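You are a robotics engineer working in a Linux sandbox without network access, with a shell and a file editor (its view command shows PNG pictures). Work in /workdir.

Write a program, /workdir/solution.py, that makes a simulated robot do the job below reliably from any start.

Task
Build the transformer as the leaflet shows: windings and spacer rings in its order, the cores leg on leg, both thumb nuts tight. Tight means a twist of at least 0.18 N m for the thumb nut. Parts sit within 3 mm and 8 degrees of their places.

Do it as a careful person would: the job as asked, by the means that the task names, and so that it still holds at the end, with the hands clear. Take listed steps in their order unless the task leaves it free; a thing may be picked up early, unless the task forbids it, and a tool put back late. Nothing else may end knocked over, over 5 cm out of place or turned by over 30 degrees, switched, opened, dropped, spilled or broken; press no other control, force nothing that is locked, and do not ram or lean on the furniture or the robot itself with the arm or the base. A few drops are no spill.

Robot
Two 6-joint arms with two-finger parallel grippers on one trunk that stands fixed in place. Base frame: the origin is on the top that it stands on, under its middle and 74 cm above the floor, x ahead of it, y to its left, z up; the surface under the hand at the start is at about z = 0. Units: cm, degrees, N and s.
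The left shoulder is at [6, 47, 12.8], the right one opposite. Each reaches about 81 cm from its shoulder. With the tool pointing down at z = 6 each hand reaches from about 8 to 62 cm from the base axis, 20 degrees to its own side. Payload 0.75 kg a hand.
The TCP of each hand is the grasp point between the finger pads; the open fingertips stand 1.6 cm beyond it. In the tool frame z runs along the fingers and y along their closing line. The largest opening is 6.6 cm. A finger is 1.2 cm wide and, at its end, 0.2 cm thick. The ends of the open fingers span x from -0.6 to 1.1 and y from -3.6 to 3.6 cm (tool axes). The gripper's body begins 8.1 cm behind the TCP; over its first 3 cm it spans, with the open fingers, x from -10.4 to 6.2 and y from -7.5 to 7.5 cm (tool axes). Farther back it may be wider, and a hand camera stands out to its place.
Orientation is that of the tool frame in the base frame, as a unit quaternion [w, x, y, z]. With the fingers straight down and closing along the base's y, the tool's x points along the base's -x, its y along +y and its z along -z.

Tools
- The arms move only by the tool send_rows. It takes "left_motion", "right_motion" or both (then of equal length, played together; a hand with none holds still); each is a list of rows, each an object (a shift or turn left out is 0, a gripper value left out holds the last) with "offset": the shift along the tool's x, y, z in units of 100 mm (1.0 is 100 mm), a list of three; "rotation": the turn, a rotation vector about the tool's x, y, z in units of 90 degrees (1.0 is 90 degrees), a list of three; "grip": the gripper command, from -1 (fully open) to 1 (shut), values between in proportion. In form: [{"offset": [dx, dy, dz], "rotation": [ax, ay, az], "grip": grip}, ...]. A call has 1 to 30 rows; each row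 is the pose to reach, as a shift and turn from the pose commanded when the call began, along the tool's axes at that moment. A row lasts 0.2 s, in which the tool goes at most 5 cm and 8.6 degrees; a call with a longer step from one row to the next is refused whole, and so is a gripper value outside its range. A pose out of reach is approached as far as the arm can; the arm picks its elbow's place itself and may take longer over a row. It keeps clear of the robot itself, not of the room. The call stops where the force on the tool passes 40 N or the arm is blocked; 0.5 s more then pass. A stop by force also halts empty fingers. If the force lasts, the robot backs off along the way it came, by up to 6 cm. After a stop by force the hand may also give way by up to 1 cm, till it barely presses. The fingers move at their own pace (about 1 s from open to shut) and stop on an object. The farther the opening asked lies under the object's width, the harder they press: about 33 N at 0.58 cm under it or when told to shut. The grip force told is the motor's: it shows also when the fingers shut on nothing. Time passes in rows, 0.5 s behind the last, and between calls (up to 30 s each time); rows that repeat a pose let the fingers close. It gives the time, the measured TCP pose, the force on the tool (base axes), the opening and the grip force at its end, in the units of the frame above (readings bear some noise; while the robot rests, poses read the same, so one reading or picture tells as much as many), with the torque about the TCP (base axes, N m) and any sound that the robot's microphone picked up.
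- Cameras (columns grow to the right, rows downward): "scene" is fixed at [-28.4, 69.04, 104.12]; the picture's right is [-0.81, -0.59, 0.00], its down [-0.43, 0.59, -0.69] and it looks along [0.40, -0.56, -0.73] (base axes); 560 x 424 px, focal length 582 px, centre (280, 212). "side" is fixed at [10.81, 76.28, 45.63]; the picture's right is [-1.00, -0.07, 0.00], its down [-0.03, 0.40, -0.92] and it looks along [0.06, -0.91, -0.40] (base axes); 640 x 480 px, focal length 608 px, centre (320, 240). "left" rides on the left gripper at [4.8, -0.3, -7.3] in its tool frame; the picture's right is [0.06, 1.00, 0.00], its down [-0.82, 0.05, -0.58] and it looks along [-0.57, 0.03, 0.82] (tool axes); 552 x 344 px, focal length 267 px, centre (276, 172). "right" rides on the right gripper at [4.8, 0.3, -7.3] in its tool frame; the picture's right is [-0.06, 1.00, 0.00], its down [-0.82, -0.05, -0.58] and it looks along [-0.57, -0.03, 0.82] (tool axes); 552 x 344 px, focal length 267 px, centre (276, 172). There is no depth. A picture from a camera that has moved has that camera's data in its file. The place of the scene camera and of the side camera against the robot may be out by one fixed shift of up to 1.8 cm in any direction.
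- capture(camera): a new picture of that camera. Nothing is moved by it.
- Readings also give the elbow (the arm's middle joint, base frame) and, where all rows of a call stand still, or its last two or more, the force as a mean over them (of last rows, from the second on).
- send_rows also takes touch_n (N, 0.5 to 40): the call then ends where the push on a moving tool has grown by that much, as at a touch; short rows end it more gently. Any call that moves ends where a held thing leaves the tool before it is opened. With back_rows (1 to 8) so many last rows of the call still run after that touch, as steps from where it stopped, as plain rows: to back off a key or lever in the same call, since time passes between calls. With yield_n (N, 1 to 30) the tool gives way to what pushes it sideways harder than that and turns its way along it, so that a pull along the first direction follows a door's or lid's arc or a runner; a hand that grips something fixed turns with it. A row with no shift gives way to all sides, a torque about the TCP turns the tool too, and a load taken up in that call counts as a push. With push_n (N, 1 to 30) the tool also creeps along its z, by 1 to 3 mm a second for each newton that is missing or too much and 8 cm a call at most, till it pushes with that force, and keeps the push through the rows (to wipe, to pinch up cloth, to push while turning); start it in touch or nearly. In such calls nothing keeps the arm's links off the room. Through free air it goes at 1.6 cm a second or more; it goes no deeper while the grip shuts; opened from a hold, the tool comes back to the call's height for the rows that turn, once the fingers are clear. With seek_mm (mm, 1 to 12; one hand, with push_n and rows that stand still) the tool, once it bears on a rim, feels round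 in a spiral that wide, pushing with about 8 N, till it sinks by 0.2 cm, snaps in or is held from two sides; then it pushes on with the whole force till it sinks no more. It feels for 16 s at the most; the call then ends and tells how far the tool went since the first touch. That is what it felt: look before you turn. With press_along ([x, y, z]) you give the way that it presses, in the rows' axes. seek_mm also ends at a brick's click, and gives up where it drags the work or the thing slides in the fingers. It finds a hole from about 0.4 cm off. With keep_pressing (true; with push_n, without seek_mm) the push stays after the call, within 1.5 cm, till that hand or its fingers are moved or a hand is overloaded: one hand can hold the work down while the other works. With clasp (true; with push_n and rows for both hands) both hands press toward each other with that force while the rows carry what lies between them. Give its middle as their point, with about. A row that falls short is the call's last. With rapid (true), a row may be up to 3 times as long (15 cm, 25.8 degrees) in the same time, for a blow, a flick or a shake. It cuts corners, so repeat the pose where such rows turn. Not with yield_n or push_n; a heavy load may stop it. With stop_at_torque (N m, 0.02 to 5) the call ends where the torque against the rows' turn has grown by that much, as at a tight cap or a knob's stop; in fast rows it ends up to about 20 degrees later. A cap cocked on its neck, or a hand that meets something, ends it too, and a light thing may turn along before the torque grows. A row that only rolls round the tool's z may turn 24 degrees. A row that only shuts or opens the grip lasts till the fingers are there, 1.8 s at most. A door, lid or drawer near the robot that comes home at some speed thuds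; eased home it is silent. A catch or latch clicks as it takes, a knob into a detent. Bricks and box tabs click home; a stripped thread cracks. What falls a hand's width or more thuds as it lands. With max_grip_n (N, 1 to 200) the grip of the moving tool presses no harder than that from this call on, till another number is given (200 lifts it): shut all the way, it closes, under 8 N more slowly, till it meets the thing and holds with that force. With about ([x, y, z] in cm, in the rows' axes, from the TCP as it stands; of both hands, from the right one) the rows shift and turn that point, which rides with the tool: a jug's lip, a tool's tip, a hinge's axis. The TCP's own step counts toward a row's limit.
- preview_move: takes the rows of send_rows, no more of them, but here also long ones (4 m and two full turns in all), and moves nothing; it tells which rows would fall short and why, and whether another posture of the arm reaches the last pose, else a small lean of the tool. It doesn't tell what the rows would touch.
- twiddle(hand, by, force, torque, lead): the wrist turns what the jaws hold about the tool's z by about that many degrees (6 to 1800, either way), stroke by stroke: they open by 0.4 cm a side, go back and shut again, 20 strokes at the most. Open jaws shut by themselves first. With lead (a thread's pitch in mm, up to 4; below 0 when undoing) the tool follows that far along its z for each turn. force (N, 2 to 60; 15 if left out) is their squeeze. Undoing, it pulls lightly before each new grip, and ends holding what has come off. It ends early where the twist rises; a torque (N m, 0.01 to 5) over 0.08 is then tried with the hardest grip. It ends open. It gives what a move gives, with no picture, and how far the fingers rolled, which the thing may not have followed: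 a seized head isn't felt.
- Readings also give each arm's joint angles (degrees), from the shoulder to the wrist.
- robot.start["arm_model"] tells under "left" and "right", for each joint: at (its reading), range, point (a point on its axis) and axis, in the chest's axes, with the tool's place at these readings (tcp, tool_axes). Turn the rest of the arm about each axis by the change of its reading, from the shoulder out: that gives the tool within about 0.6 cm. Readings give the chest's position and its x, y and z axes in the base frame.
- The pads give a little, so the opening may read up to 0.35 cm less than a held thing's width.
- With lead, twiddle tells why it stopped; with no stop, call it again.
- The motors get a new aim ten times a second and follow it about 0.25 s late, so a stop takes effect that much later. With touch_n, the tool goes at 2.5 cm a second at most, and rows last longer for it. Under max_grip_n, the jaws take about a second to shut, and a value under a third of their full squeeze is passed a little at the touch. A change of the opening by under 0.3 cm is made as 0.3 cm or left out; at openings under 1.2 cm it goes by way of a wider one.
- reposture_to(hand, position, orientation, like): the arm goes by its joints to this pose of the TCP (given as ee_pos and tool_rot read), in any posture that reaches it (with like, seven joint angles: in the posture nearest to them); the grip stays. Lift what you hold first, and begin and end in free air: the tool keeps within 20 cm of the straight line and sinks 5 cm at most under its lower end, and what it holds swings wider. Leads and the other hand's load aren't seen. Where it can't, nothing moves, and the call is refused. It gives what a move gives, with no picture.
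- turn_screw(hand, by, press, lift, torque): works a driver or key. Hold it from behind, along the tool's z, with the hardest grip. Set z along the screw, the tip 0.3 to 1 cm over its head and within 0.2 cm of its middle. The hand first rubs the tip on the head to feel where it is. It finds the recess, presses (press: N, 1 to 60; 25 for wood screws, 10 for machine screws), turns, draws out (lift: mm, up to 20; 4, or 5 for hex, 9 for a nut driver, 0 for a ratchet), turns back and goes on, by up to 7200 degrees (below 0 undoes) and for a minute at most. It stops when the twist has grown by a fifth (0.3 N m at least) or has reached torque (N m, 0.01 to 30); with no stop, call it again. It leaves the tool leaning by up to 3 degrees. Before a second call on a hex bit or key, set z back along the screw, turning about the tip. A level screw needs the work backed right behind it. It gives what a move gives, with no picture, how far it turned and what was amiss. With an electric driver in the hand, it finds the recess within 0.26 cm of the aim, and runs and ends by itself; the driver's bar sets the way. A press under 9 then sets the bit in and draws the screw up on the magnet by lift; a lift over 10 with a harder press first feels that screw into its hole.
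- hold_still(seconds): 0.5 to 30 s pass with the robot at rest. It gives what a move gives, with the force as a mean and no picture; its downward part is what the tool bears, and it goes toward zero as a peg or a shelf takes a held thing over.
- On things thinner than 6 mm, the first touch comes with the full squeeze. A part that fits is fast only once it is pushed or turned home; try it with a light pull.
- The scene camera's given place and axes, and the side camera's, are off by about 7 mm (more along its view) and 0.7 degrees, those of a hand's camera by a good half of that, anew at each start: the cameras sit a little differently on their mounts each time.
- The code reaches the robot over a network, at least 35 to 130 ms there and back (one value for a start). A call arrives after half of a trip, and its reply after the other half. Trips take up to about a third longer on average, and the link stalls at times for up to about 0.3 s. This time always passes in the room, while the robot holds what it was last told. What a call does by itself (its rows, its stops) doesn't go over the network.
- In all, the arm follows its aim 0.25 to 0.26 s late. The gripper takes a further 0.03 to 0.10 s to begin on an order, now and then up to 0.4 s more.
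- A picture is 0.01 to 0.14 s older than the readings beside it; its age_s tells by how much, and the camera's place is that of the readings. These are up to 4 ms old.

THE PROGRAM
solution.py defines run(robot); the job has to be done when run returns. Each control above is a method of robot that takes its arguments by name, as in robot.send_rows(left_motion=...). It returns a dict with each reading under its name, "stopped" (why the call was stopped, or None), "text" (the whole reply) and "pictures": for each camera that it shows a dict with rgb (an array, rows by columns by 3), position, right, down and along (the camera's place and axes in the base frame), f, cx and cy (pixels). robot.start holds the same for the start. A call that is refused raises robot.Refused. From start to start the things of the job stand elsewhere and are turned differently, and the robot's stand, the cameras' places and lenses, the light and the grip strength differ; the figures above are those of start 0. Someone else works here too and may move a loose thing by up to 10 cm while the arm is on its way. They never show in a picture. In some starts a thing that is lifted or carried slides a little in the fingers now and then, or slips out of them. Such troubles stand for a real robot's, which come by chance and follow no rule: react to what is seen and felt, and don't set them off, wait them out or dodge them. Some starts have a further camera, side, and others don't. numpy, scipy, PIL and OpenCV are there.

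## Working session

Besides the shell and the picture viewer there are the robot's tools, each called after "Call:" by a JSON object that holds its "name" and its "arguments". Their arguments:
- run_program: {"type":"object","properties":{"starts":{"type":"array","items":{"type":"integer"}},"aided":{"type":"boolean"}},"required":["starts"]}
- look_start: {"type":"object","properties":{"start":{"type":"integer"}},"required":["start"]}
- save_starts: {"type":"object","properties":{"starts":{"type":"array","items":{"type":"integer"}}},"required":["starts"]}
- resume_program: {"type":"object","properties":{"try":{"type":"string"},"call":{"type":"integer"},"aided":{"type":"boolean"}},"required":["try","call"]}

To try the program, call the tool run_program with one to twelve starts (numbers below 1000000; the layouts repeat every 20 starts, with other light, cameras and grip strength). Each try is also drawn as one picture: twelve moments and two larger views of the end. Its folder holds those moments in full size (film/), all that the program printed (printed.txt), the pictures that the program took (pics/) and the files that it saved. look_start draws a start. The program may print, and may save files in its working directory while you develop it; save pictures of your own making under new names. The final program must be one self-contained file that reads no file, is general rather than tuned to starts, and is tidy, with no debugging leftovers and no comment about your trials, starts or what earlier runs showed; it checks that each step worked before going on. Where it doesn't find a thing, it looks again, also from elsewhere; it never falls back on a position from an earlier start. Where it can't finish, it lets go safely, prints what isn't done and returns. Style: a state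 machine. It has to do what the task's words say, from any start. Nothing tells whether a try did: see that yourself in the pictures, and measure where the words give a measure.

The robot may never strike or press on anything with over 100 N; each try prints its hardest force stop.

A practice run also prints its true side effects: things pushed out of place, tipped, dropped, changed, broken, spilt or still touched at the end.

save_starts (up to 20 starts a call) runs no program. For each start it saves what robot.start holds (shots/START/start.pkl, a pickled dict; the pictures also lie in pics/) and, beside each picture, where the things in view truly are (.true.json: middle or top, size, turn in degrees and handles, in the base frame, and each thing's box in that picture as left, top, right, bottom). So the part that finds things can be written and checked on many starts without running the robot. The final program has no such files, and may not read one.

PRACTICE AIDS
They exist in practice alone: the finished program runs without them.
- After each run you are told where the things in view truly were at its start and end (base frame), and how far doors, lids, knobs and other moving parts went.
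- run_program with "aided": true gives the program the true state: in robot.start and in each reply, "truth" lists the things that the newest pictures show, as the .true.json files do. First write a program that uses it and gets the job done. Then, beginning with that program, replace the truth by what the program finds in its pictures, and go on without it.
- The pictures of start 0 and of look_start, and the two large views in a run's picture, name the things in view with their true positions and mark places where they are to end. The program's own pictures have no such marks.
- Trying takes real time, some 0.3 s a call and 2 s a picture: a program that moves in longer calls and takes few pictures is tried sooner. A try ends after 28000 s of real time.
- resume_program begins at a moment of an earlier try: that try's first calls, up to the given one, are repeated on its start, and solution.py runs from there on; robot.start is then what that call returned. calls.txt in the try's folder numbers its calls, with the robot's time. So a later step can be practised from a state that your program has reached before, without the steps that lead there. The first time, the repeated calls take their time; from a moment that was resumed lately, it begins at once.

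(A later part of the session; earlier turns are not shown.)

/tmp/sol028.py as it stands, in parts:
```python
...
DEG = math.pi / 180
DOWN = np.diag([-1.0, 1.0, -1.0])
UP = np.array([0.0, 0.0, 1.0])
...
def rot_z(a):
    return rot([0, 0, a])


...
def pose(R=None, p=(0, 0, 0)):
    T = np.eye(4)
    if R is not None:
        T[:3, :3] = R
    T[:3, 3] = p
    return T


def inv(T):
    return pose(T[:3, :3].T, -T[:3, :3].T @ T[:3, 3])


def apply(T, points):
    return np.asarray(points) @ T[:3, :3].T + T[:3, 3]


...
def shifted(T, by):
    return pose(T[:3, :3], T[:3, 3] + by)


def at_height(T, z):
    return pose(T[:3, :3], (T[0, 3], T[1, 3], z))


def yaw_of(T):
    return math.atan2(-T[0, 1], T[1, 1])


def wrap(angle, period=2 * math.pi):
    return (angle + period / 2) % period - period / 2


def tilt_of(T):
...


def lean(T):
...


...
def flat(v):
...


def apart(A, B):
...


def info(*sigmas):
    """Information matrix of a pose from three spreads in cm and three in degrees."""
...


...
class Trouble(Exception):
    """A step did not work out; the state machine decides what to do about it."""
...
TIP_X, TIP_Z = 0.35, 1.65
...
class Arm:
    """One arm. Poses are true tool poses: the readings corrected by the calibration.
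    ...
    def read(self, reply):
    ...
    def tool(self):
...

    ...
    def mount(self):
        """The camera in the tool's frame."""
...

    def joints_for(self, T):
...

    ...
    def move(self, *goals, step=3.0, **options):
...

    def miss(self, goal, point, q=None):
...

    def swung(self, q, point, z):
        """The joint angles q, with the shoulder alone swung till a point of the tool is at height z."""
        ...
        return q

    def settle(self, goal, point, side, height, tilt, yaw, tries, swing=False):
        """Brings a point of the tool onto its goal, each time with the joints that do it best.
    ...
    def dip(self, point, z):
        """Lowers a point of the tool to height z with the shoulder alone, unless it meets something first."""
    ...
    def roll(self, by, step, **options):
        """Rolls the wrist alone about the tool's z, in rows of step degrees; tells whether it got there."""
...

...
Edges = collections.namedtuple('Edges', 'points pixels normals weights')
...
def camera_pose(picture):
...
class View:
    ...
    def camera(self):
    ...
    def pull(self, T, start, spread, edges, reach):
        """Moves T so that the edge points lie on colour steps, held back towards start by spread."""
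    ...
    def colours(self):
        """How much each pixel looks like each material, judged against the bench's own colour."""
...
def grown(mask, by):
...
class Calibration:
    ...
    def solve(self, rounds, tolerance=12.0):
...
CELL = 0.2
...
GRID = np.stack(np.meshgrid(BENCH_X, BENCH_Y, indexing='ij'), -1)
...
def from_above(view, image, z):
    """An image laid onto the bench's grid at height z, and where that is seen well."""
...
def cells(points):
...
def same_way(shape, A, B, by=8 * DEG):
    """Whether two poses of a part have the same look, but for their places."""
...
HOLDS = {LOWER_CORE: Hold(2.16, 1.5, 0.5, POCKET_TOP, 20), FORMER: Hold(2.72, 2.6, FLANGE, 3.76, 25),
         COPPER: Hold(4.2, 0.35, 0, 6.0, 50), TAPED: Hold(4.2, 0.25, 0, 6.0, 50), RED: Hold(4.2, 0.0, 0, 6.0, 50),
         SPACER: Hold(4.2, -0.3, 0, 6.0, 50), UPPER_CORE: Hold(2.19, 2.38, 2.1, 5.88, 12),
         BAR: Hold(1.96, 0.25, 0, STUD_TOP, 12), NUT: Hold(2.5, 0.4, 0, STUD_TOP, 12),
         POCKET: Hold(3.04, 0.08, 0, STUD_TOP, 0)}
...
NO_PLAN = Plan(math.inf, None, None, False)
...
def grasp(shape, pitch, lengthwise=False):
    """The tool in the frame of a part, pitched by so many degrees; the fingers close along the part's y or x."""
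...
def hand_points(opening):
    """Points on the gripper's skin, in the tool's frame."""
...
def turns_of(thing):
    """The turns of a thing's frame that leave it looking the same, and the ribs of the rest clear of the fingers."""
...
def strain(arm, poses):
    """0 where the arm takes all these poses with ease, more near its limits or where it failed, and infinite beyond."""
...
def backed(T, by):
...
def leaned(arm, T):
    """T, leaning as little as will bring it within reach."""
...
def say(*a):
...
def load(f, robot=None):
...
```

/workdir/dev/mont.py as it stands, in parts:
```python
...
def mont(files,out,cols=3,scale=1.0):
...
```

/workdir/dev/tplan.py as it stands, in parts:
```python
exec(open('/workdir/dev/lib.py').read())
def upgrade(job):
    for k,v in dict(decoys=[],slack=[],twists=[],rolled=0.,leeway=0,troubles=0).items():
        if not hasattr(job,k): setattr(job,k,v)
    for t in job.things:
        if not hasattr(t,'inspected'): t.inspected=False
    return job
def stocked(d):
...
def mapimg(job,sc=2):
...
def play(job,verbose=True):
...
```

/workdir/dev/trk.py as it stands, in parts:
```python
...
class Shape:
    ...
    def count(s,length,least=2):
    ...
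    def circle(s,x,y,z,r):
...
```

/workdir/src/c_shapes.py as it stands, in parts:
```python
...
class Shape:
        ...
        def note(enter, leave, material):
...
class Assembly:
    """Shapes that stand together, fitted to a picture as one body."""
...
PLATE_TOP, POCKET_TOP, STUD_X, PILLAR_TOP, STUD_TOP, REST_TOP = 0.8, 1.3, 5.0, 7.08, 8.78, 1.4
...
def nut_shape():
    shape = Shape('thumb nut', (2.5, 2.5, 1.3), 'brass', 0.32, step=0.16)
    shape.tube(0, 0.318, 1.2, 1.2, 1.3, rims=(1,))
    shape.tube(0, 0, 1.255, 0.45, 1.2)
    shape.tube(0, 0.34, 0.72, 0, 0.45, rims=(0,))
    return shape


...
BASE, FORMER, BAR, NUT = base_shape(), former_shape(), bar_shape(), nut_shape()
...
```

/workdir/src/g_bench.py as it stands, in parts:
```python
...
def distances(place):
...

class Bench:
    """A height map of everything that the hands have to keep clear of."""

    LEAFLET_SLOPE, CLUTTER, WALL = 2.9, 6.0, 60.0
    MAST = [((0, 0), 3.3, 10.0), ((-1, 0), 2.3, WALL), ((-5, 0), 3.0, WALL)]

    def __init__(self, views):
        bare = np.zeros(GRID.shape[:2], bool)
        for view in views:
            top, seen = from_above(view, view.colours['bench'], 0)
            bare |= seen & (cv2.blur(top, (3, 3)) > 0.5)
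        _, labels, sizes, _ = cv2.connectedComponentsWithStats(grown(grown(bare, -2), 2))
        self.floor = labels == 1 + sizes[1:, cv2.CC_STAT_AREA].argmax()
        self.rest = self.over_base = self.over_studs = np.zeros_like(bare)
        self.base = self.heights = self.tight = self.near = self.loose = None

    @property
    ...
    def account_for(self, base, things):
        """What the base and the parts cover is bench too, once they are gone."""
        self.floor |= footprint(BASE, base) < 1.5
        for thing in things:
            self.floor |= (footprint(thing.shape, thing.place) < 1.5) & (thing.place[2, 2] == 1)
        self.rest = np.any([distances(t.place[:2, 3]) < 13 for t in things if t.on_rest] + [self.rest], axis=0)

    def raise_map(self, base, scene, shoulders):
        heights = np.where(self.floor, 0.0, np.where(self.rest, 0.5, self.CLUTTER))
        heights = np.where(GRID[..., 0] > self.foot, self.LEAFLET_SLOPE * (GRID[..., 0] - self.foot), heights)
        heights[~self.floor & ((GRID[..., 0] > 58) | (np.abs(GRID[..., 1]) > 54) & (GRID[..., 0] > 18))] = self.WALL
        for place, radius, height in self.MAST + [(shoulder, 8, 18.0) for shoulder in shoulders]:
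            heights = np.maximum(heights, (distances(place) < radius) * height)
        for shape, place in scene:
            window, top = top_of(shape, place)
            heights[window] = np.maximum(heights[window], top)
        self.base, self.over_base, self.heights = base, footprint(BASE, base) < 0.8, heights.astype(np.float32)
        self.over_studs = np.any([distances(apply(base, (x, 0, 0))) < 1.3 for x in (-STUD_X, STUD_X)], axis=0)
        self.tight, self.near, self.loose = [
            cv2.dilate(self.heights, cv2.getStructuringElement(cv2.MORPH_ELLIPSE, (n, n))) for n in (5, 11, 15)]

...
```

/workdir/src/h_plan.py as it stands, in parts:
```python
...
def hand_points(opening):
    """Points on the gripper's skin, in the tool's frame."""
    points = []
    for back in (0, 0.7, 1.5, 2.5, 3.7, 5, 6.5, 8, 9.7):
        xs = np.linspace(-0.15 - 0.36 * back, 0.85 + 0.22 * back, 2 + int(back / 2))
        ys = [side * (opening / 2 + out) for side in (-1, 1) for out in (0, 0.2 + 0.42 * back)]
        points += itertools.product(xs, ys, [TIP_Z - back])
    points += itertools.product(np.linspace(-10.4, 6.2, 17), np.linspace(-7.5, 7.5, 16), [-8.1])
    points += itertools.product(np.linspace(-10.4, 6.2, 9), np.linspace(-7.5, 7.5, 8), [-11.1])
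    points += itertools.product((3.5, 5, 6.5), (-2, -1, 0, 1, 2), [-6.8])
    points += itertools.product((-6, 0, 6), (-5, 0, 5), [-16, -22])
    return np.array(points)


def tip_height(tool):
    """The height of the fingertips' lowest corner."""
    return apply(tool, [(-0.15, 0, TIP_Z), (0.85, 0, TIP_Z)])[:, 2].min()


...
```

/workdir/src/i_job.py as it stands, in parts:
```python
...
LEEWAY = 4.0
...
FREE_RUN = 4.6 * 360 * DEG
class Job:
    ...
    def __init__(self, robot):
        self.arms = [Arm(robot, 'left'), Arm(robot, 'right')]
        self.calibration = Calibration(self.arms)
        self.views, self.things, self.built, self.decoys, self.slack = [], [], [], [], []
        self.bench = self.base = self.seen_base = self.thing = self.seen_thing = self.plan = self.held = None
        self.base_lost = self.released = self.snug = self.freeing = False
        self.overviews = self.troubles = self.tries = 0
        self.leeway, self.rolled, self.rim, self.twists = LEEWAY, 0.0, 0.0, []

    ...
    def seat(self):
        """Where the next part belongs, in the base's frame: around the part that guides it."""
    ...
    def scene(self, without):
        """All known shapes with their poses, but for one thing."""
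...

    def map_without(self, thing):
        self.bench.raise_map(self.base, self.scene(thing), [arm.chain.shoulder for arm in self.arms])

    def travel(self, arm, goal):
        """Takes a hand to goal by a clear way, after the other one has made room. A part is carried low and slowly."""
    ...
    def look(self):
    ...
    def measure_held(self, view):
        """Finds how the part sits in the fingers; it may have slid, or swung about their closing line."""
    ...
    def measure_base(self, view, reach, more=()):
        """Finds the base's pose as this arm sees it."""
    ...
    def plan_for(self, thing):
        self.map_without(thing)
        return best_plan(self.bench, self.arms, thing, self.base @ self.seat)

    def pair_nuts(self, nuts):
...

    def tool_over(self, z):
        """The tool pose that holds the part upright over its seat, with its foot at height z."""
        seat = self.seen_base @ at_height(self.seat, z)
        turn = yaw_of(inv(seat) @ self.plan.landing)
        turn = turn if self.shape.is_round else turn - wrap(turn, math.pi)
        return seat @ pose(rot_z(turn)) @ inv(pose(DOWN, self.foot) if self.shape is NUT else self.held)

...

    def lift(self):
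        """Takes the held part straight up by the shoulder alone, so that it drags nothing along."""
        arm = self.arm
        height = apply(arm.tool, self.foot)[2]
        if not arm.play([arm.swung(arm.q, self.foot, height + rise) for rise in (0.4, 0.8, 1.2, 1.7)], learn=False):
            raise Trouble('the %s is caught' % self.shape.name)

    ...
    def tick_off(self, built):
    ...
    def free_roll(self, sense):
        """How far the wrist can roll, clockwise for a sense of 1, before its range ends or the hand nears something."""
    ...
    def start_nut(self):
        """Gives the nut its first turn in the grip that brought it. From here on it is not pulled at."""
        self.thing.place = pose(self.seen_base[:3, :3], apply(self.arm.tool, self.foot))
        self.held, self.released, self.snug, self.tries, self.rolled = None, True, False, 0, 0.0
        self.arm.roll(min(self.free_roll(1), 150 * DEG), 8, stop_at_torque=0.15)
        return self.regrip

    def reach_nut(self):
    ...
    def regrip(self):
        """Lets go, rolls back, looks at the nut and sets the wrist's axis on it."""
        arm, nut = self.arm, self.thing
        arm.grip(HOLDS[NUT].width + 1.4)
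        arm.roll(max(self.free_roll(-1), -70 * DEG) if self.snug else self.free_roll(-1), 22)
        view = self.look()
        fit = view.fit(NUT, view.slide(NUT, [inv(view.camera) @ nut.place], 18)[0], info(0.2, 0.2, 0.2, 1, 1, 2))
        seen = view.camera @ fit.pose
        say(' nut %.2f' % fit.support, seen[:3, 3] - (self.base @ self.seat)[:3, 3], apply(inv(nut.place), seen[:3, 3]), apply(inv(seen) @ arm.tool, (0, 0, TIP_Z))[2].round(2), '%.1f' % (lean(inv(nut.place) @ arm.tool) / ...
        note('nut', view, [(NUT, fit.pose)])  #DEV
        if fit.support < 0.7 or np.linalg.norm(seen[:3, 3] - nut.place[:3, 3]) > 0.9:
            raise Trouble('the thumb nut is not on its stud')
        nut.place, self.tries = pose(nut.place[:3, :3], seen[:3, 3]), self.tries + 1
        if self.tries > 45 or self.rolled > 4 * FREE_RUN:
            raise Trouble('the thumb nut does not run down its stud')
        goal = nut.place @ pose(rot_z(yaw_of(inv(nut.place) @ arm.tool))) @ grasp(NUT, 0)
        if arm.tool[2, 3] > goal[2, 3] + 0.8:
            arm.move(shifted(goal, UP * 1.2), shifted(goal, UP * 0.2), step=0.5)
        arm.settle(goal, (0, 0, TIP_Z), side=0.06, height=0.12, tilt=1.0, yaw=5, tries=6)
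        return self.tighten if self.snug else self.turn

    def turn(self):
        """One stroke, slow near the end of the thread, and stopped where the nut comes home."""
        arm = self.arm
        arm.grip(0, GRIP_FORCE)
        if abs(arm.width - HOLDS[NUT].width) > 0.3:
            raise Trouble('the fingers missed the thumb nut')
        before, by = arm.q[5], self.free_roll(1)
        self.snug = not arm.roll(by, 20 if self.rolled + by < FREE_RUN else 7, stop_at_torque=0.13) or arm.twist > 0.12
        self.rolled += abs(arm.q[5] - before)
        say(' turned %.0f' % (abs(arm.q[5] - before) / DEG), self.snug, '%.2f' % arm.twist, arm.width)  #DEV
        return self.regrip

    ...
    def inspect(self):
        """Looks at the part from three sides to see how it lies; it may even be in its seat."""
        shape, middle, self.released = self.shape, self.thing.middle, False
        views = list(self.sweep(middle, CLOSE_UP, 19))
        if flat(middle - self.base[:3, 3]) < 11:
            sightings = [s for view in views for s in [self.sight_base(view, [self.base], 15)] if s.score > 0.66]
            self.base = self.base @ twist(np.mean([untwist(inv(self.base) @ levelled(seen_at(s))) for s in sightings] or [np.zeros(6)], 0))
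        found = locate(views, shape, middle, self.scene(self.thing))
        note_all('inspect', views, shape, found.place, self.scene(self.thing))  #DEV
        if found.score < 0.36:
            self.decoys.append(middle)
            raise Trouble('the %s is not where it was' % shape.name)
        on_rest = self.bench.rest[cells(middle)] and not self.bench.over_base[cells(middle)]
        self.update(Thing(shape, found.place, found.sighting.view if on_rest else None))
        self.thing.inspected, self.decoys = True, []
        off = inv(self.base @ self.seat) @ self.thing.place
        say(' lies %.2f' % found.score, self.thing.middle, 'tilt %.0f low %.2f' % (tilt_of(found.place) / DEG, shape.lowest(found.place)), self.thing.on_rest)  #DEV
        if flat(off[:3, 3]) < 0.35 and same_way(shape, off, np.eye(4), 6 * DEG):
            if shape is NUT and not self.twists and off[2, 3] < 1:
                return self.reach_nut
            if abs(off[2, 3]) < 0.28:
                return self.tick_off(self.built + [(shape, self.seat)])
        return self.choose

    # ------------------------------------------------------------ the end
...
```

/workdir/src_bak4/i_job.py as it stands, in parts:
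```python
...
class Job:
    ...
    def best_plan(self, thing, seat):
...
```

```bash
cd /workdir && python3 - <<'E'
import re
def sub(f,a,b,n=1):
    s=open(f).read();assert s.count(a)>=1,(f,a);assert n!=1 or s.count(a)==1,(f,a,s.count(a));open(f,'w').write(s.replace(a,b))
sub('src/c_shapes.py',"0.318, 1.2, 1.2, 1.3","0.318, 1.212, 1.2, 1.3")
sub('src/c_shapes.py',"0, 0, 1.255, 0.45","0, 0, 1.268, 0.45")
G='src/g_bench.py'
sub(G,'''class Bench:
''','''def bare_in(views):
    """The cells of the grid in which one of these pictures shows the bare bench."""
    tops = [from_above(view, view.colours['bench'], 0) for view in views]
    return np.any([seen & (cv2.blur(top, (3, 3)) > 0.5) for top, seen in tops], axis=0)


def patch_sizes(mask):
    """For each cell of a mask, the area of the patch that it belongs to."""
    _, labels, sizes, _ = cv2.connectedComponentsWithStats(mask.astype(np.uint8))
    return sizes[labels, cv2.CC_STAT_AREA] * (labels > 0) * CELL ** 2


class Bench:
''')
sub(G,'''        bare = np.zeros(GRID.shape[:2], bool)
        for view in views:
            top, seen = from_above(view, view.colours['bench'], 0)
            bare |= seen & (cv2.blur(top, (3, 3)) > 0.5)
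        _, labels, sizes, _ = cv2.connectedComponentsWithStats(grown(grown(bare, -2), 2))
        self.floor = labels == 1 + sizes[1:, cv2.CC_STAT_AREA].argmax()
        self.rest = self.over_base = self.over_studs = np.zeros_like(bare)
        self.base = self.heights = self.tight = self.near = self.loose = None
''','''        self.floor = self.rest = self.over_base = self.over_studs = np.zeros(GRID.shape[:2], bool)
        self.base = self.heights = self.tight = self.near = self.loose = None
        self.widen(bare_in(views))

    def widen(self, bare):
        sizes = patch_sizes(self.floor | grown(grown(self.floor | bare, -2), 2))
        self.floor = sizes == sizes.max()
''')
sub(G,'''"""What the base and the parts cover is bench too, once they are gone."""''','''"""What the base and the parts cover or hide is bench too, once they are gone."""''')
sub(G,'''        self.rest = np.any([distances''','''        self.floor |= patch_sizes(~self.floor) < 4
        self.rest = np.any([distances''')
sub(G,'def raise_map(self, base, scene, shoulders):','def raise_map(self, base, scene, shoulders, margin):')
sub(G,'''(n, n))) for n in (5, 11, 15)]''','''(2 * round(by / CELL) + 1,) * 2))
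            for by in (margin, 1.0, 1.4)]''')
J='src/i_job.py'
sub(J,'''    def map_without(self, thing):
        self.bench.raise_map(self.base, self.scene(thing), [arm.chain.shoulder for arm in self.arms])''','''    def map_without(self, thing, margin=0.4):
        self.bench.raise_map(self.base, self.scene(thing), [arm.chain.shoulder for arm in self.arms], margin)''')
sub(J,'''        self.map_without(thing)
        return best_plan(self.bench, self.arms, thing, self.base @ self.seat)
''','''        """The best plan for a thing. If a close look has not made one possible, the hand may brush what stands near."""
        for margin in (0.4, 0.0)[:1 + thing.inspected]:
            self.map_without(thing, margin)
            plan = best_plan(self.bench, self.arms, thing, self.base @ self.seat)
            if plan is not NO_PLAN:
                break
        return plan
''')
sub(J,'''        self.leeway, self.rolled, self.rim, self.twists = LEEWAY, 0.0, 0.0, []''','''        self.leeway, self.rolled, self.felt, self.twists = LEEWAY, 0.0, np.zeros(3), []''')
s=open(J).read()
a=s.index('    def tool_over(self, z):');b=s.index('    def lift(self):')
s=s[:a]+'''    def over_seat(self, z):
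        """The seat raised to height z, as this arm has seen and felt it."""
        return shifted(self.seen_base @ at_height(self.seat, z), self.felt)

    def tool_over(self, z):
        """The tool pose that holds the part upright over its seat, with its foot at height z."""
        turn = yaw_of(inv(self.over_seat(z)) @ self.plan.landing)
        turn = turn if self.shape.is_round else turn - wrap(turn, math.pi)
        return self.over_seat(z) @ pose(rot_z(turn)) @ inv(pose(DOWN, self.foot) if self.shape is NUT else self.held)

    def measure_both(self):
        """The held part against the mouth of its way in, from one picture."""
        view, sighted = self.look(), self.seen_base
        self.measure_held(view)
        self.measure_base(view, 8)
        say(' drift', apply(inv(sighted) @ self.seen_base, self.seat[:3, 3]) - self.seat[:3, 3])  #DEV
        if self.shape is NUT and apart(sighted @ self.seat, self.seen_base @ self.seat) < 0.4:
            self.seen_base = sighted
        off = inv(self.over_seat(HOLDS[self.shape].entry)) @ self.arm.tool @ self.held
        say(' both', self.arm.tool[:3, :3].T @ self.seen_base[:3, :3] @ off[:3, 3] * (1, 1, -1), '%.1f' % (lean(off) / DEG))  #DEV
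        return off

    def take_as_rim(self, height):
        """The part rests on a rim that it seems to be height above: it is misjudged along the line of sight."""
        sight = self.arm.tool[:3, :3] @ (self.foot - (STUD_X * (self.shape is BAR), 0, 0) - self.arm.mount[:3, 3])
        self.felt = sight / sight[2] * np.clip(self.felt[2] + height, -0.35, 0.35)
        say(' felt', self.felt)  #DEV

    def carry(self):
        arm, self.seen_base, self.felt = self.arm, self.base, np.zeros(3)
        hover = HOLDS[self.shape].entry + 1.8
        self.travel(arm, leaned(arm, self.tool_over(hover)))
        view = self.look()
        self.measure_held(view)
        self.measure_base(view, 18)
        if self.shape is NUT:
            return self.sight_stud
        arm.move(leaned(arm, self.tool_over(hover)), step=1.2)
        return self.aim

    def sight_stud(self):
        """From above, the nut hides its stud. So the stud is sighted from two sides, and is where the sights cross."""
        arm, top, crossings = self.arm, self.seat[:3, 3] * (1, 1, 0) + UP * STUD_TOP, []
        for aside in (4.8, -2.7):
            arm.move(leaned(arm, self.tool_over(STUD_TOP + 1.5) @ pose(p=(aside, 0, 0))), step=1.2)
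            view = self.look()
            self.measure_base(view, 18)
            body, T = Assembly([(BASE, np.eye(4)), *self.built]), inv(view.camera) @ self.seen_base
            edges = view.edges(body, T, [(NUT, inv(arm.mount) @ self.held)])
            close = np.linalg.norm(edges.points - top, axis=1) < 2.2
            if close.sum() > 8:
                T = view.pull(T, T, info(0.05, 0.05, 0.05, 0.01, 0.01, 0.01), Edges(*[a[close] for a in edges]), 2.5).pose
            note('stud', view, [(body, T, [(NUT, inv(arm.mount) @ self.held)])])  #DEV
            ray = view.camera[:3, :3] @ apply(T, top) / np.linalg.norm(apply(T, top))
            crossings.append((1.02 * np.eye(3) - np.outer(ray, ray), apply(view.camera @ T, top)))
        stud = np.linalg.solve(sum(W for W, _ in crossings), sum(W @ point for W, point in crossings))
        say(' crossed', [(arm.tool[:3, :3].T @ (point - stud)).round(2) for _, point in crossings], stud)  #DEV
        self.seen_base = shifted(self.seen_base, stud - apply(self.seen_base, top))
        arm.move(leaned(arm, self.tool_over(STUD_TOP + 1.8)), step=1.2)
        return self.aim if self.tries % 3 else self.feel_stud

    def hover(self, goal):
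        """Brings the part down, by the shoulder, till it is a little over where the tool pose goal would hold it."""
        q, level = self.arm.joints_for(goal), apply(goal, self.foot)[2]
        if not self.arm.play([self.arm.swung(q, self.foot, level + rise) for rise in (1.5, 1.5, 1.1, 0.8, 0.6)]):
            raise Trouble('the %s met something over the base' % self.shape.name)

    def feel_stud(self):
        """Rests the nut on the stud, beside its hole, to feel at what height the two meet."""
        arm, goal = self.arm, self.tool_over(STUD_TOP) @ pose(p=(0, 0.55, 0))
        self.hover(goal)
        arm.settle(goal, self.foot, side=0.08, height=0.1, tilt=1.5, yaw=3.0, tries=5, swing=True)
        arm.dip(self.foot, apply(goal, self.foot)[2] - 0.4)
        say(' dipped', arm.push)  #DEV
        off = self.measure_both()
        if off[2, 3] > -0.25:
            self.take_as_rim(off[2, 3])
        self.lift()
        return self.aim

    def aim(self):
        """Hovers over the way in and lines the part up, so that a swing of the shoulder will take it in."""
        arm, entry, angle = self.arm, HOLDS[self.shape].entry, 2.4 * self.tries
        self.hover(self.tool_over(entry))
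        self.measure_both()
        goal = shifted(self.tool_over(entry), 0.045 * math.sqrt(self.tries) * np.array([math.cos(angle), math.sin(angle), 0]))
        arm.settle(goal, self.foot, side=0.035, height=0.1, tilt=1.0, yaw=0.4 if self.shape is BAR else 1.0, tries=10, swing=True)
        say(' settled', arm.miss(goal, self.foot, arm.swung(arm.q, self.foot, apply(goal, self.foot)[2])) / [1, 1, 1, DEG, DEG, DEG], 'hover %.2f' % -arm.miss(goal, self.foot)[2])  #DEV
        return self.enter

    def enter(self):
        """Dips the part a little into its way, and looks whether it went in or met a rim."""
        arm, shape = self.arm, self.shape
        level = apply(self.tool_over(HOLDS[shape].entry), self.foot)[2]
        arm.dip(self.foot, level - (0.38 if shape is NUT else 0.32))
        if shape is BAR and apply(arm.tool, self.foot)[2] < level - 0.12:
            arm.dip(self.foot, level - 0.62)
        say(' dipped', arm.push, '%.2f' % (apply(arm.tool, self.foot)[2] - level))  #DEV
        off = self.measure_both()
        if shape is NUT:
            return self.start_nut if off[2, 3] < -0.1 and flat(off[:3, 3]) < 0.22 else self.draw_back
        if off[2, 3] < (-0.38 if shape is BAR else -0.17) and lean(off) < 5 * DEG:
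            return self.lower
        if lean(off) < 2.5 * DEG and (shape is BAR or off[2, 3] > 0):
            self.take_as_rim(off[2, 3])
        return self.draw_back

'''+s[b:]
open(J,'w').write(s)
sub(J,'''        self.thing.place = pose(self.seen_base[:3, :3], apply(self.arm.tool, self.foot))
        self.held, self.released, self.snug, self.tries, self.rolled = None, True, False, 0, 0.0
        self.arm.roll(min(self.free_roll(1), 150 * DEG), 8, stop_at_torque=0.15)
        return self.regrip
''','''        self.arm.roll(min(self.free_roll(1), 0.5 / max(flat(self.foot), 0.2)), 8, stop_at_torque=0.15)
        self.thing.place = pose(self.seen_base[:3, :3], apply(self.arm.tool, self.foot))
        say(' started', self.foot)  #DEV
        self.held, self.released, self.snug, self.tries, self.rolled = None, True, False, 0, 0.0
        return self.regrip
''')
sub(J,'''"""Gives the nut its first turn in the grip that brought it. From here on it is not pulled at."""''','''"""Gives the nut its first turn in the grip that brought it: the less, the farther it is off the wrist's axis."""''')
sub(J,'''        if self.tries > 45 or self.rolled''','''        self.base = shifted(self.base, (nut.place - self.base @ self.seat)[:3, 3] * (1, 1, 0))
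        if self.tries > 45 or self.rolled''')
sub(J,"< FREE_RUN else 7,","< FREE_RUN else 4,")
sub(J,'''        if flat(off[:3, 3]) < 0.35 and same_way(shape, off, np.eye(4), 6 * DEG):
            if shape is NUT and not self.twists and off[2, 3] < 1:
                return self.reach_nut
            if abs(off[2, 3]) < 0.28:
                return self.tick_off(self.built + [(shape, self.seat)])
        return self.choose
''','''        if shape is NUT and flat(off[:3, 3]) < 0.5 and -0.6 < off[2, 3] < 1 and tilt_of(off) < 12 * DEG:
            return self.tick_off(self.built + [(shape, self.seat)]) if self.twists and off[2, 3] < 0.45 else self.reach_nut
        if flat(off[:3, 3]) < 0.35 and abs(off[2, 3]) < 0.28 and same_way(shape, off, np.eye(4), 6 * DEG):
            return self.tick_off(self.built + [(shape, self.seat)])
        return self.choose
''')
sub(J,'''        self.thing.inspected, self.decoys = True, []
''','''        self.thing.inspected, self.decoys = True, []
        self.bench.widen(bare_in(views) & (distances(middle) < shape.length + 9))
        self.bench.account_for(self.base, [self.thing])
''')
E
python3 build.py; grep -n "self.rim" src/*.py; export OMP_NUM_THREADS=1; sed -i 's/    return job$/    job.bench.account_for(job.base,job.things);job.felt=np.zeros(3)\n    return job/' dev/tplan.py; Q=1 python3 dev/tplan.py 029_start66 029_start75 027_start{60,64,65,71,73,74,76,78}
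```

```text
2487 lines
029_start66 base [28.02  5.6 ] 19
  lower core NO PLAN [44.86 33.64  1.54] 0.1s
029_start75 base [26.14 -6.73] 73
027_start60 base [30.22  2.37] 106
027_start64 base [15.8   4.01] 21
027_start65 base [ 35.51 -10.34] 63
027_start71 base [ 6.78 23.12] 92
027_start73 base [39.79 -1.15] 173
  thumb nut NO PLAN [ 44.84 -36.27   0.65] 6.3s
027_start74 base [30.18 -0.01] 123
027_start76 base [32.05 -6.44] 7
027_start78 base [33.07 -0.97] 177
```

```bash
cd /workdir && export OMP_NUM_THREADS=1 && cat > /tmp/m.py <<'E'
import sys;sys.argv=sys.argv[:1]
exec(open('/workdir/dev/tplan.py').read())
j=stocked('029_start66');t=[t for t in j.things if t.shape is LOWER_CORE][0];j.map_without(t);b=j.bench
for pitch in (0,-10,-15,-20,-25,-30,-38):
  for turn in turns_of(t):
    T=t.place@turn@grasp(t.shape,pitch);a=j.arms[0]
    if abs(yaw_of(T))>2: continue
    out=[]
    for U,o in ((T,4.4),(backed(T,6),6.6)):
        P=apply(U,hand_points(o));bad=np.maximum(P[:,2],.55)<b.tight[cells(P)]
        out.append((bad.sum(),hand_points(o)[bad][:1],P[bad][:1],b.tight[cells(P)][bad][:1]))
    print(pitch,'%.0f'%(yaw_of(T)/DEG),a.joints_for(T)/DEG,strain(a,[T,backed(T,6)]),*out)
im=mapimg(j,4);cv2.imwrite('/tmp/a.png',im[:900,:900])
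E
python3 /tmp/m.py
```

```text
0 -19 [ 18.88  19.51 102.56  -0.22  57.7    0.97] 0.0 (np.int64(37), array([[-10.4,  -7.5,  -8.1]]), array([[52.61, 23.06, 11.25]]), array([28.71], dtype=float32)) (np.int64(26), array([[-10.4,  -7.5,  -8.1]]), array([[52.61, 23.06, 17.25]]), array([28.71], dtype=float32))
-10 -19 [ 18.89  13.94 111.95  -0.25  43.85   0.99] 0.0 (np.int64(22), array([[-10.4,  -7.5,  -8.1]]), array([[50.9 , 23.65, 12.97]]), array([23.49], dtype=float32)) (np.int64(6), array([[-10.4,  -7.5,  -8.1]]), array([[49.91, 23.98, 18.88]]), array([21.17], dtype=float32))
-15 -19 [ 18.89  11.55 116.47  -0.26  36.7    1.01] 0.0 (np.int64(15), array([[-10.4,  -7.5,  -8.1]]), array([[49.95, 23.97, 13.71]]), array([21.17], dtype=float32)) (np.int64(0), array([], shape=(0, 3), dtype=float64), array([], shape=(0, 3), dtype=float64), array([], dtype=float32))
-20 -19 [ 18.9    9.47 120.86  -0.29  29.37   1.04] 0.0 (np.int64(7), array([[-10.4,  -7.5,  -8.1]]), array([[48.94, 24.32, 14.36]]), array([18.27], dtype=float32)) (np.int64(0), array([], shape=(0, 3), dtype=float64), array([], shape=(0, 3), dtype=float64), array([], dtype=float32))
-25 -19 [ 18.9    7.75 125.11  -0.34  21.82   1.08] 0.0 (np.int64(2), array([[-10.4,  -6.5,  -8.1]]), array([[48.2 , 25.63, 14.91]]), array([15.95], dtype=float32)) (np.int64(0), array([], shape=(0, 3), dtype=float64), array([], shape=(0, 3), dtype=float64), array([], dtype=float32))
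-30 -19 [ 18.91   6.46 129.2   -0.44  14.01   1.19] inf (np.int64(0), array([], shape=(0, 3), dtype=float64), array([], shape=(0, 3), dtype=float64), array([], dtype=float32)) (np.int64(0), array([], shape=(0, 3), dtype=float64), array([], shape=(0, 3), dtype=float64), array([], dtype=float32))
-38 -19 [ 18.92   5.44 135.3   -3.05   0.91   3.8 ] inf (np.int64(4), array([[ 6.2,  4.5, -8.1]]), array([[36.45, 41.27,  5.65]]), array([6.], dtype=float32)) (np.int64(0), array([], shape=(0, 3), dtype=float64), array([], shape=(0, 3), dtype=float64), array([], dtype=float32))
```

View /tmp/a.png

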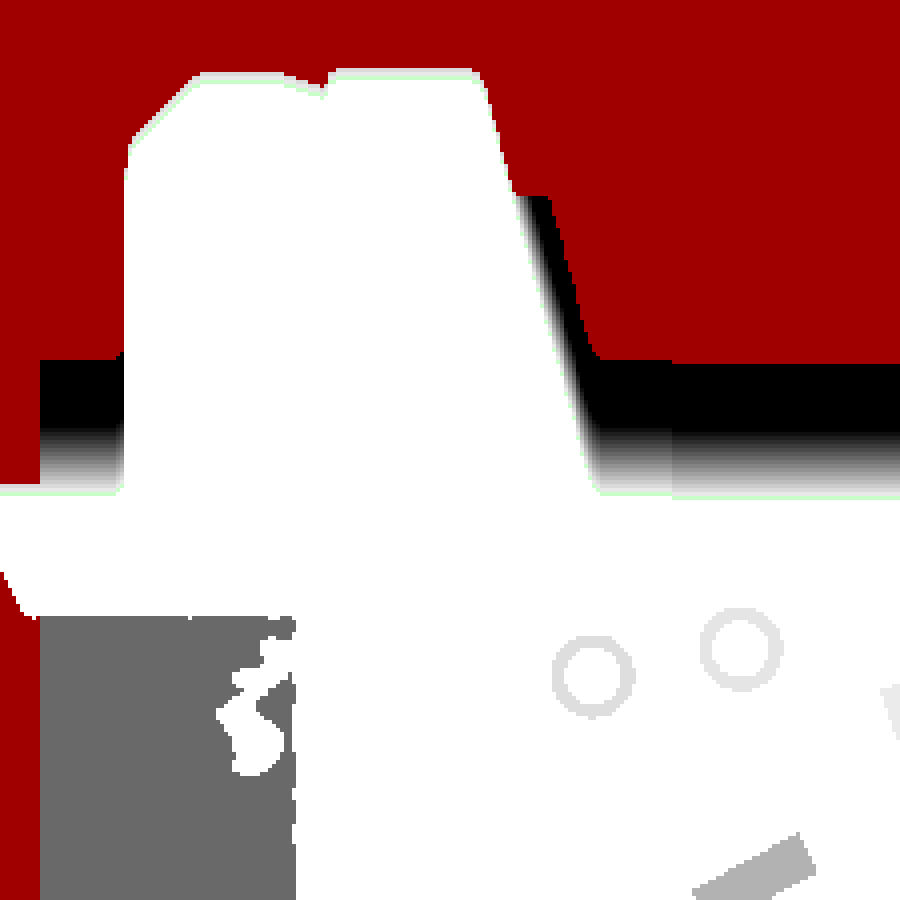

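```bash
cd /workdir && export OMP_NUM_THREADS=1 && cat > /tmp/m.py <<'E'
exec(open('/workdir/dev/lib.py').read())
ims=[]
for s in range(20):
    S=pickle.load(open(f'/workdir/shots/{s}/start.pkl','rb'))
    class Rb: start=S
    for cam in ('side','scene'):
        if cam not in S['pictures']: continue
        p=S['pictures'][cam];C=camera_pose(p)
        for side in ('left','right'):
            a=Arm(Rb,side);T=inv(C)@a.reading
            pr=lambda P:(lambda Q:Q[...,:2]/Q[...,2:]*p['f']+[p['cx'],p['cy']])(apply(T,P))
            c=pr(np.array([-2,0,-9.]));d=apply(T,[0,0,-9])[2];R=15*p['f']/d;H,W=p['rgb'].shape[:2]
            if d<0 or not(R*.6<c[0]<W-R*.6 and R*.55<c[1]<H-R*.6): continue
            sc=170/R;im=cv2.resize(((p['rgb'][:,:,::-1]/255.)**.5*255).astype(np.uint8),None,fx=sc,fy=sc,interpolation=cv2.INTER_CUBIC)
            box=pr(np.array([[-10.4,-7.5,-8.1],[6.2,-7.5,-8.1],[6.2,7.5,-8.1],[-10.4,7.5,-8.1]]))*sc
            cv2.polylines(im,[box.astype(np.int32)],True,(0,255,0),1,cv2.LINE_AA)
            im=cv2.getRectSubPix(im,(340,340),tuple(c*sc));cv2.putText(im,f'{s} {cam} {side} {d:.0f}',(3,14),0,.5,(0,255,255),1);ims.append((d,im))
print(len(ims));ims.sort(key=lambda i:i[0]);mont([i for _,i in ims[::max(1,len(ims)//12)][:12]],'/tmp/a.png',4)
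E
python3 /tmp/m.py
```

```text
53
```

View /tmp/a.png

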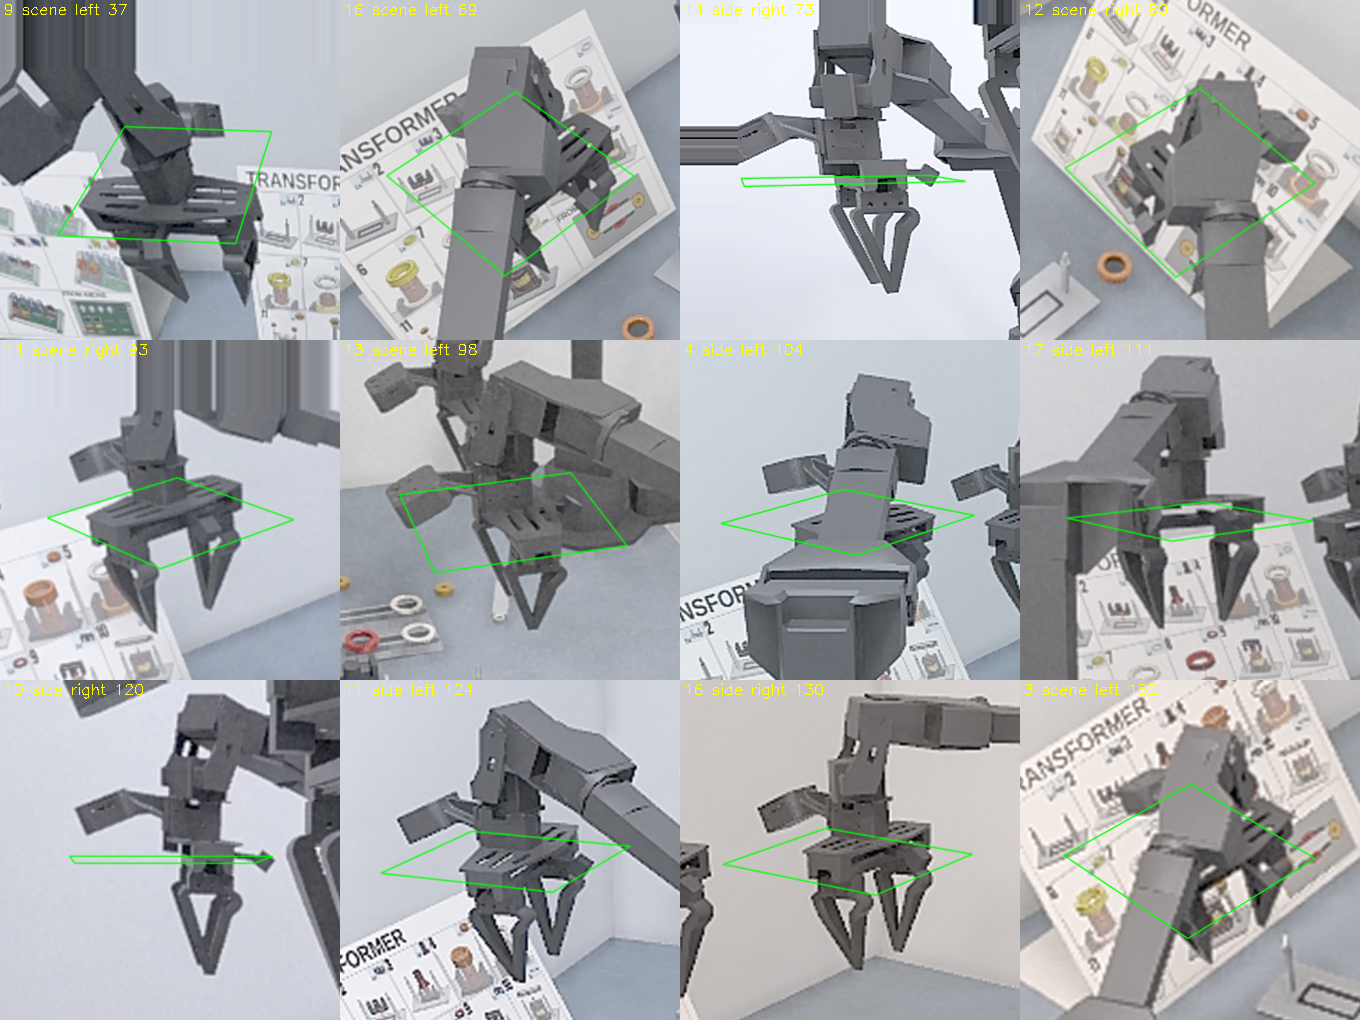

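```bash
cd /workdir && export OMP_NUM_THREADS=1 && python3 - <<'E'
f='src/h_plan.py';s=open(f).read()
a=s.index('    """Points on the gripper\'s skin');b=s.index('def tip_height')
s=s[:a]+'''    """Points on the gripper's skin in the tool's frame: the fingers, their rail, the camera, a bracket, the wrist."""
    points = []
    for back in (0, 0.7, 1.5, 2.5, 3.7, 5, 6.5):
        xs = np.linspace(-0.15 - 0.38 * back, 0.85 + 0.27 * back, 2 + int(back / 1.5))
        outs = np.linspace(0, 0.2 + 0.42 * back + 0.8 * (back > 6), 2 + int(back / 3))
        points += itertools.product(xs, np.r_[opening / 2 + outs, -opening / 2 - outs], [TIP_Z - back])
    points += itertools.product(np.linspace(-2.8, 2.9, 7), np.linspace(-7.6, 7.6, 16), [-6.8])
    points += itertools.product((-2.8, 0, 2.9), np.linspace(-7.6, 7.6, 7), [-9.8])
    points += itertools.product((3.8, 4.7, 5.6, 6.5), (-2, -1, 0, 1, 2), [-6.8, -9])
    points += itertools.product(np.linspace(-10.7, -3.7, 8), np.linspace(-2.8, 2.8, 6), [-9.7])
    points += itertools.product((-10.7, -7), (-2.8, 0, 2.8), [-13.5])
    points += itertools.product((-5, 0, 5), (-5, 0, 5), [-16, -22])
    return np.array(points)


'''+s[b:]
open(f,'w').write(s)
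s=open('/tmp/m.py').read()
s=s.replace("cv2.polylines(im,[box.astype(np.int32)],True,(0,255,0),1,cv2.LINE_AA)","[cv2.circle(im,tuple(int(v) for v in q),1,(0,255,0),-1) for q in pr(hand_points(6.6))*sc]")
open('/tmp/m.py','w').write(s)
E
python3 /tmp/m.py; python3 dev/tplan.py 029_start66 | cut -c1-150
```

```text
53
029_start66 base [28.02  5.6 ] 19
  lower core      left  cost  2.4 pitch -10  4.4 [44.86 33.64]  0.1s  way 0.4s 11 8 3 4 4 4 4 4 4 4 4 4 3 3
  coil former     left  cost  0.1 pitch   0  4.9 [16.52 26.18]  0.2s  way 0.3s 3 3 4 4 4 4 5 5
  copper winding  left  cost  0.1 pitch   0  6.4 [34.1  26.28]  0.2s  way 0.3s 3 3 3 3 5 7 7
  spacer ring     right cost  0.2 pitch   0  6.4 [ 27.59 -20.31]  0.3s  way 0.7s 5 4 4 4 4 4 4 4 4 4 4 4 4 6 8 8 8 8
  taped winding   left  cost  0.1 pitch   0  6.4 [35.44 18.86]  0.5s  way 0.4s 3 3 3 3 4 4 4 5 7 7 8
  spacer ring     right cost  0.2 pitch   0  6.4 [ 28.58 -13.15]  0.2s  way 0.5s 5 4 4 4 4 4 4 4 4 4 4 4 7 8 8 8 8 8
  red winding     right cost  0.2 pitch   0  6.4 [ 35.7  -14.16]  0.2s  way 0.4s 5 3 3 3 6 7 8
  upper core      left  cost  0.1 pitch   0  4.4 [23.85 18.13]  0.1s  way 0.3s 3 3 3 3 3 3 3 3 5 7 8
  clamp bar       left  cost  0.1 pitch   0  4.2 [ 8.54 12.37]  0.1s  way 0.3s 3 3 3 3 3 3 3 3 4 8 10
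  thumb nut       right cost  3.9 pitch  30 RELAY 4.7 [ 49.58 -20.63] [18.  0.] 1.0s  way 0.3s 3 3 3 4 4 4 4 4 4 4 4 4 4 4 4 4 4 4 4 4 4 3 3 4 5 5 5 4
  thumb nut       right cost  0.0 pitch   0  4.7 [18.  0.]  1.1s  way 0.3s 5 9 10 11
  thumb nut       left  cost  0.0 pitch   0  4.7 [12.83 -4.48]  0.5s  way 0.5s 3 3 4 5 5 3 3 3 3 3 3 3 5 9 10
```

View /tmp/a.png

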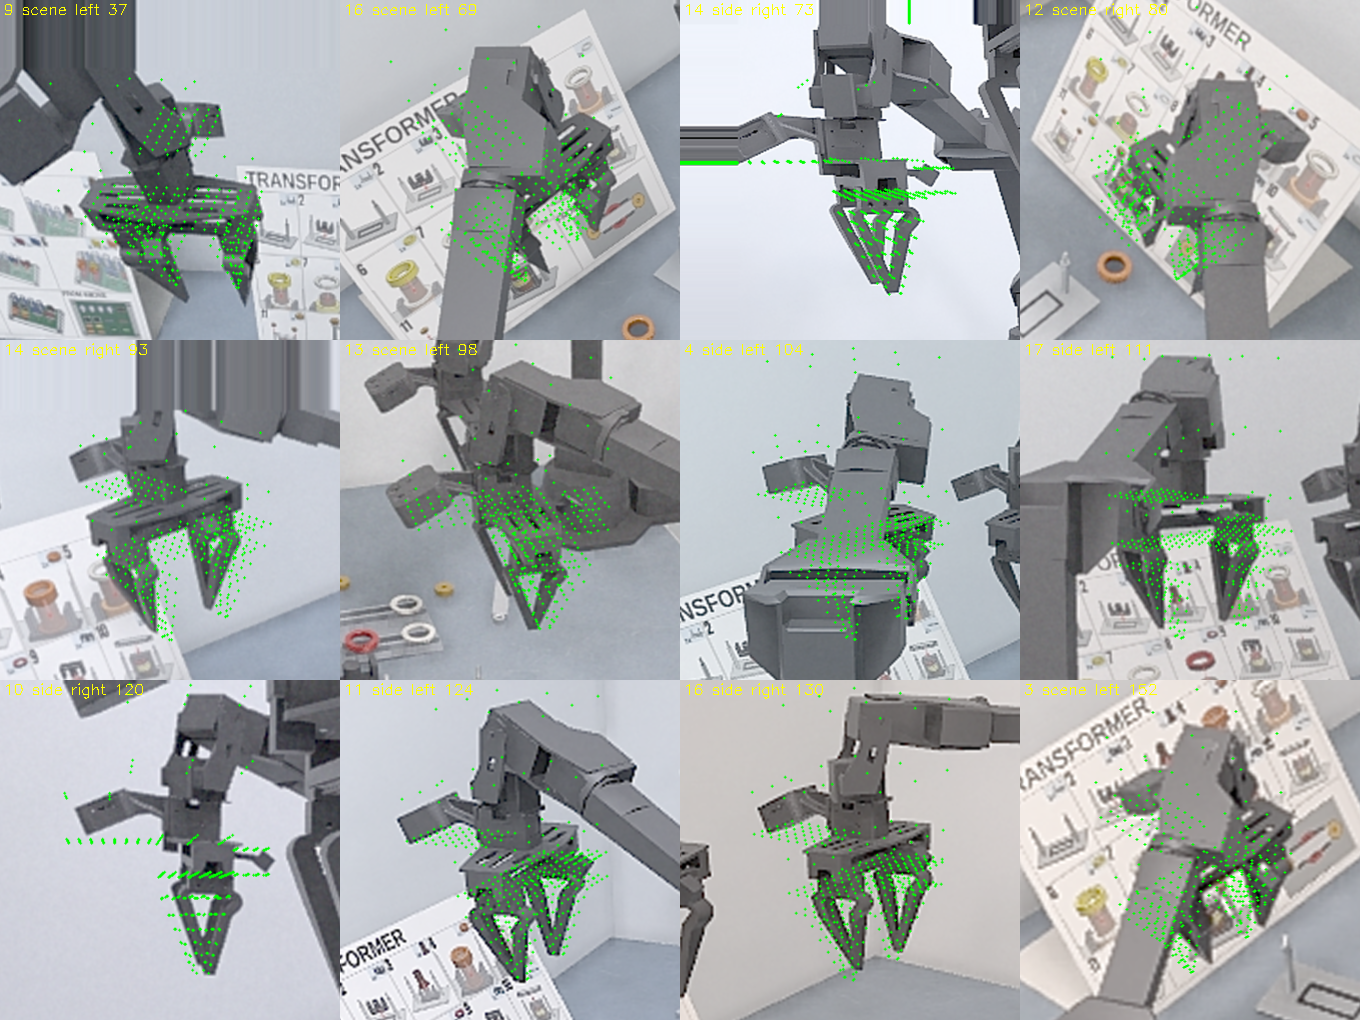

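```bash
cd /workdir && sed -i 's/        return self.aim if self.tries % 3 else self.feel_stud/        return self.feel_stud/' src/i_job.py && python3 build.py
```

```text
2489 lines
```

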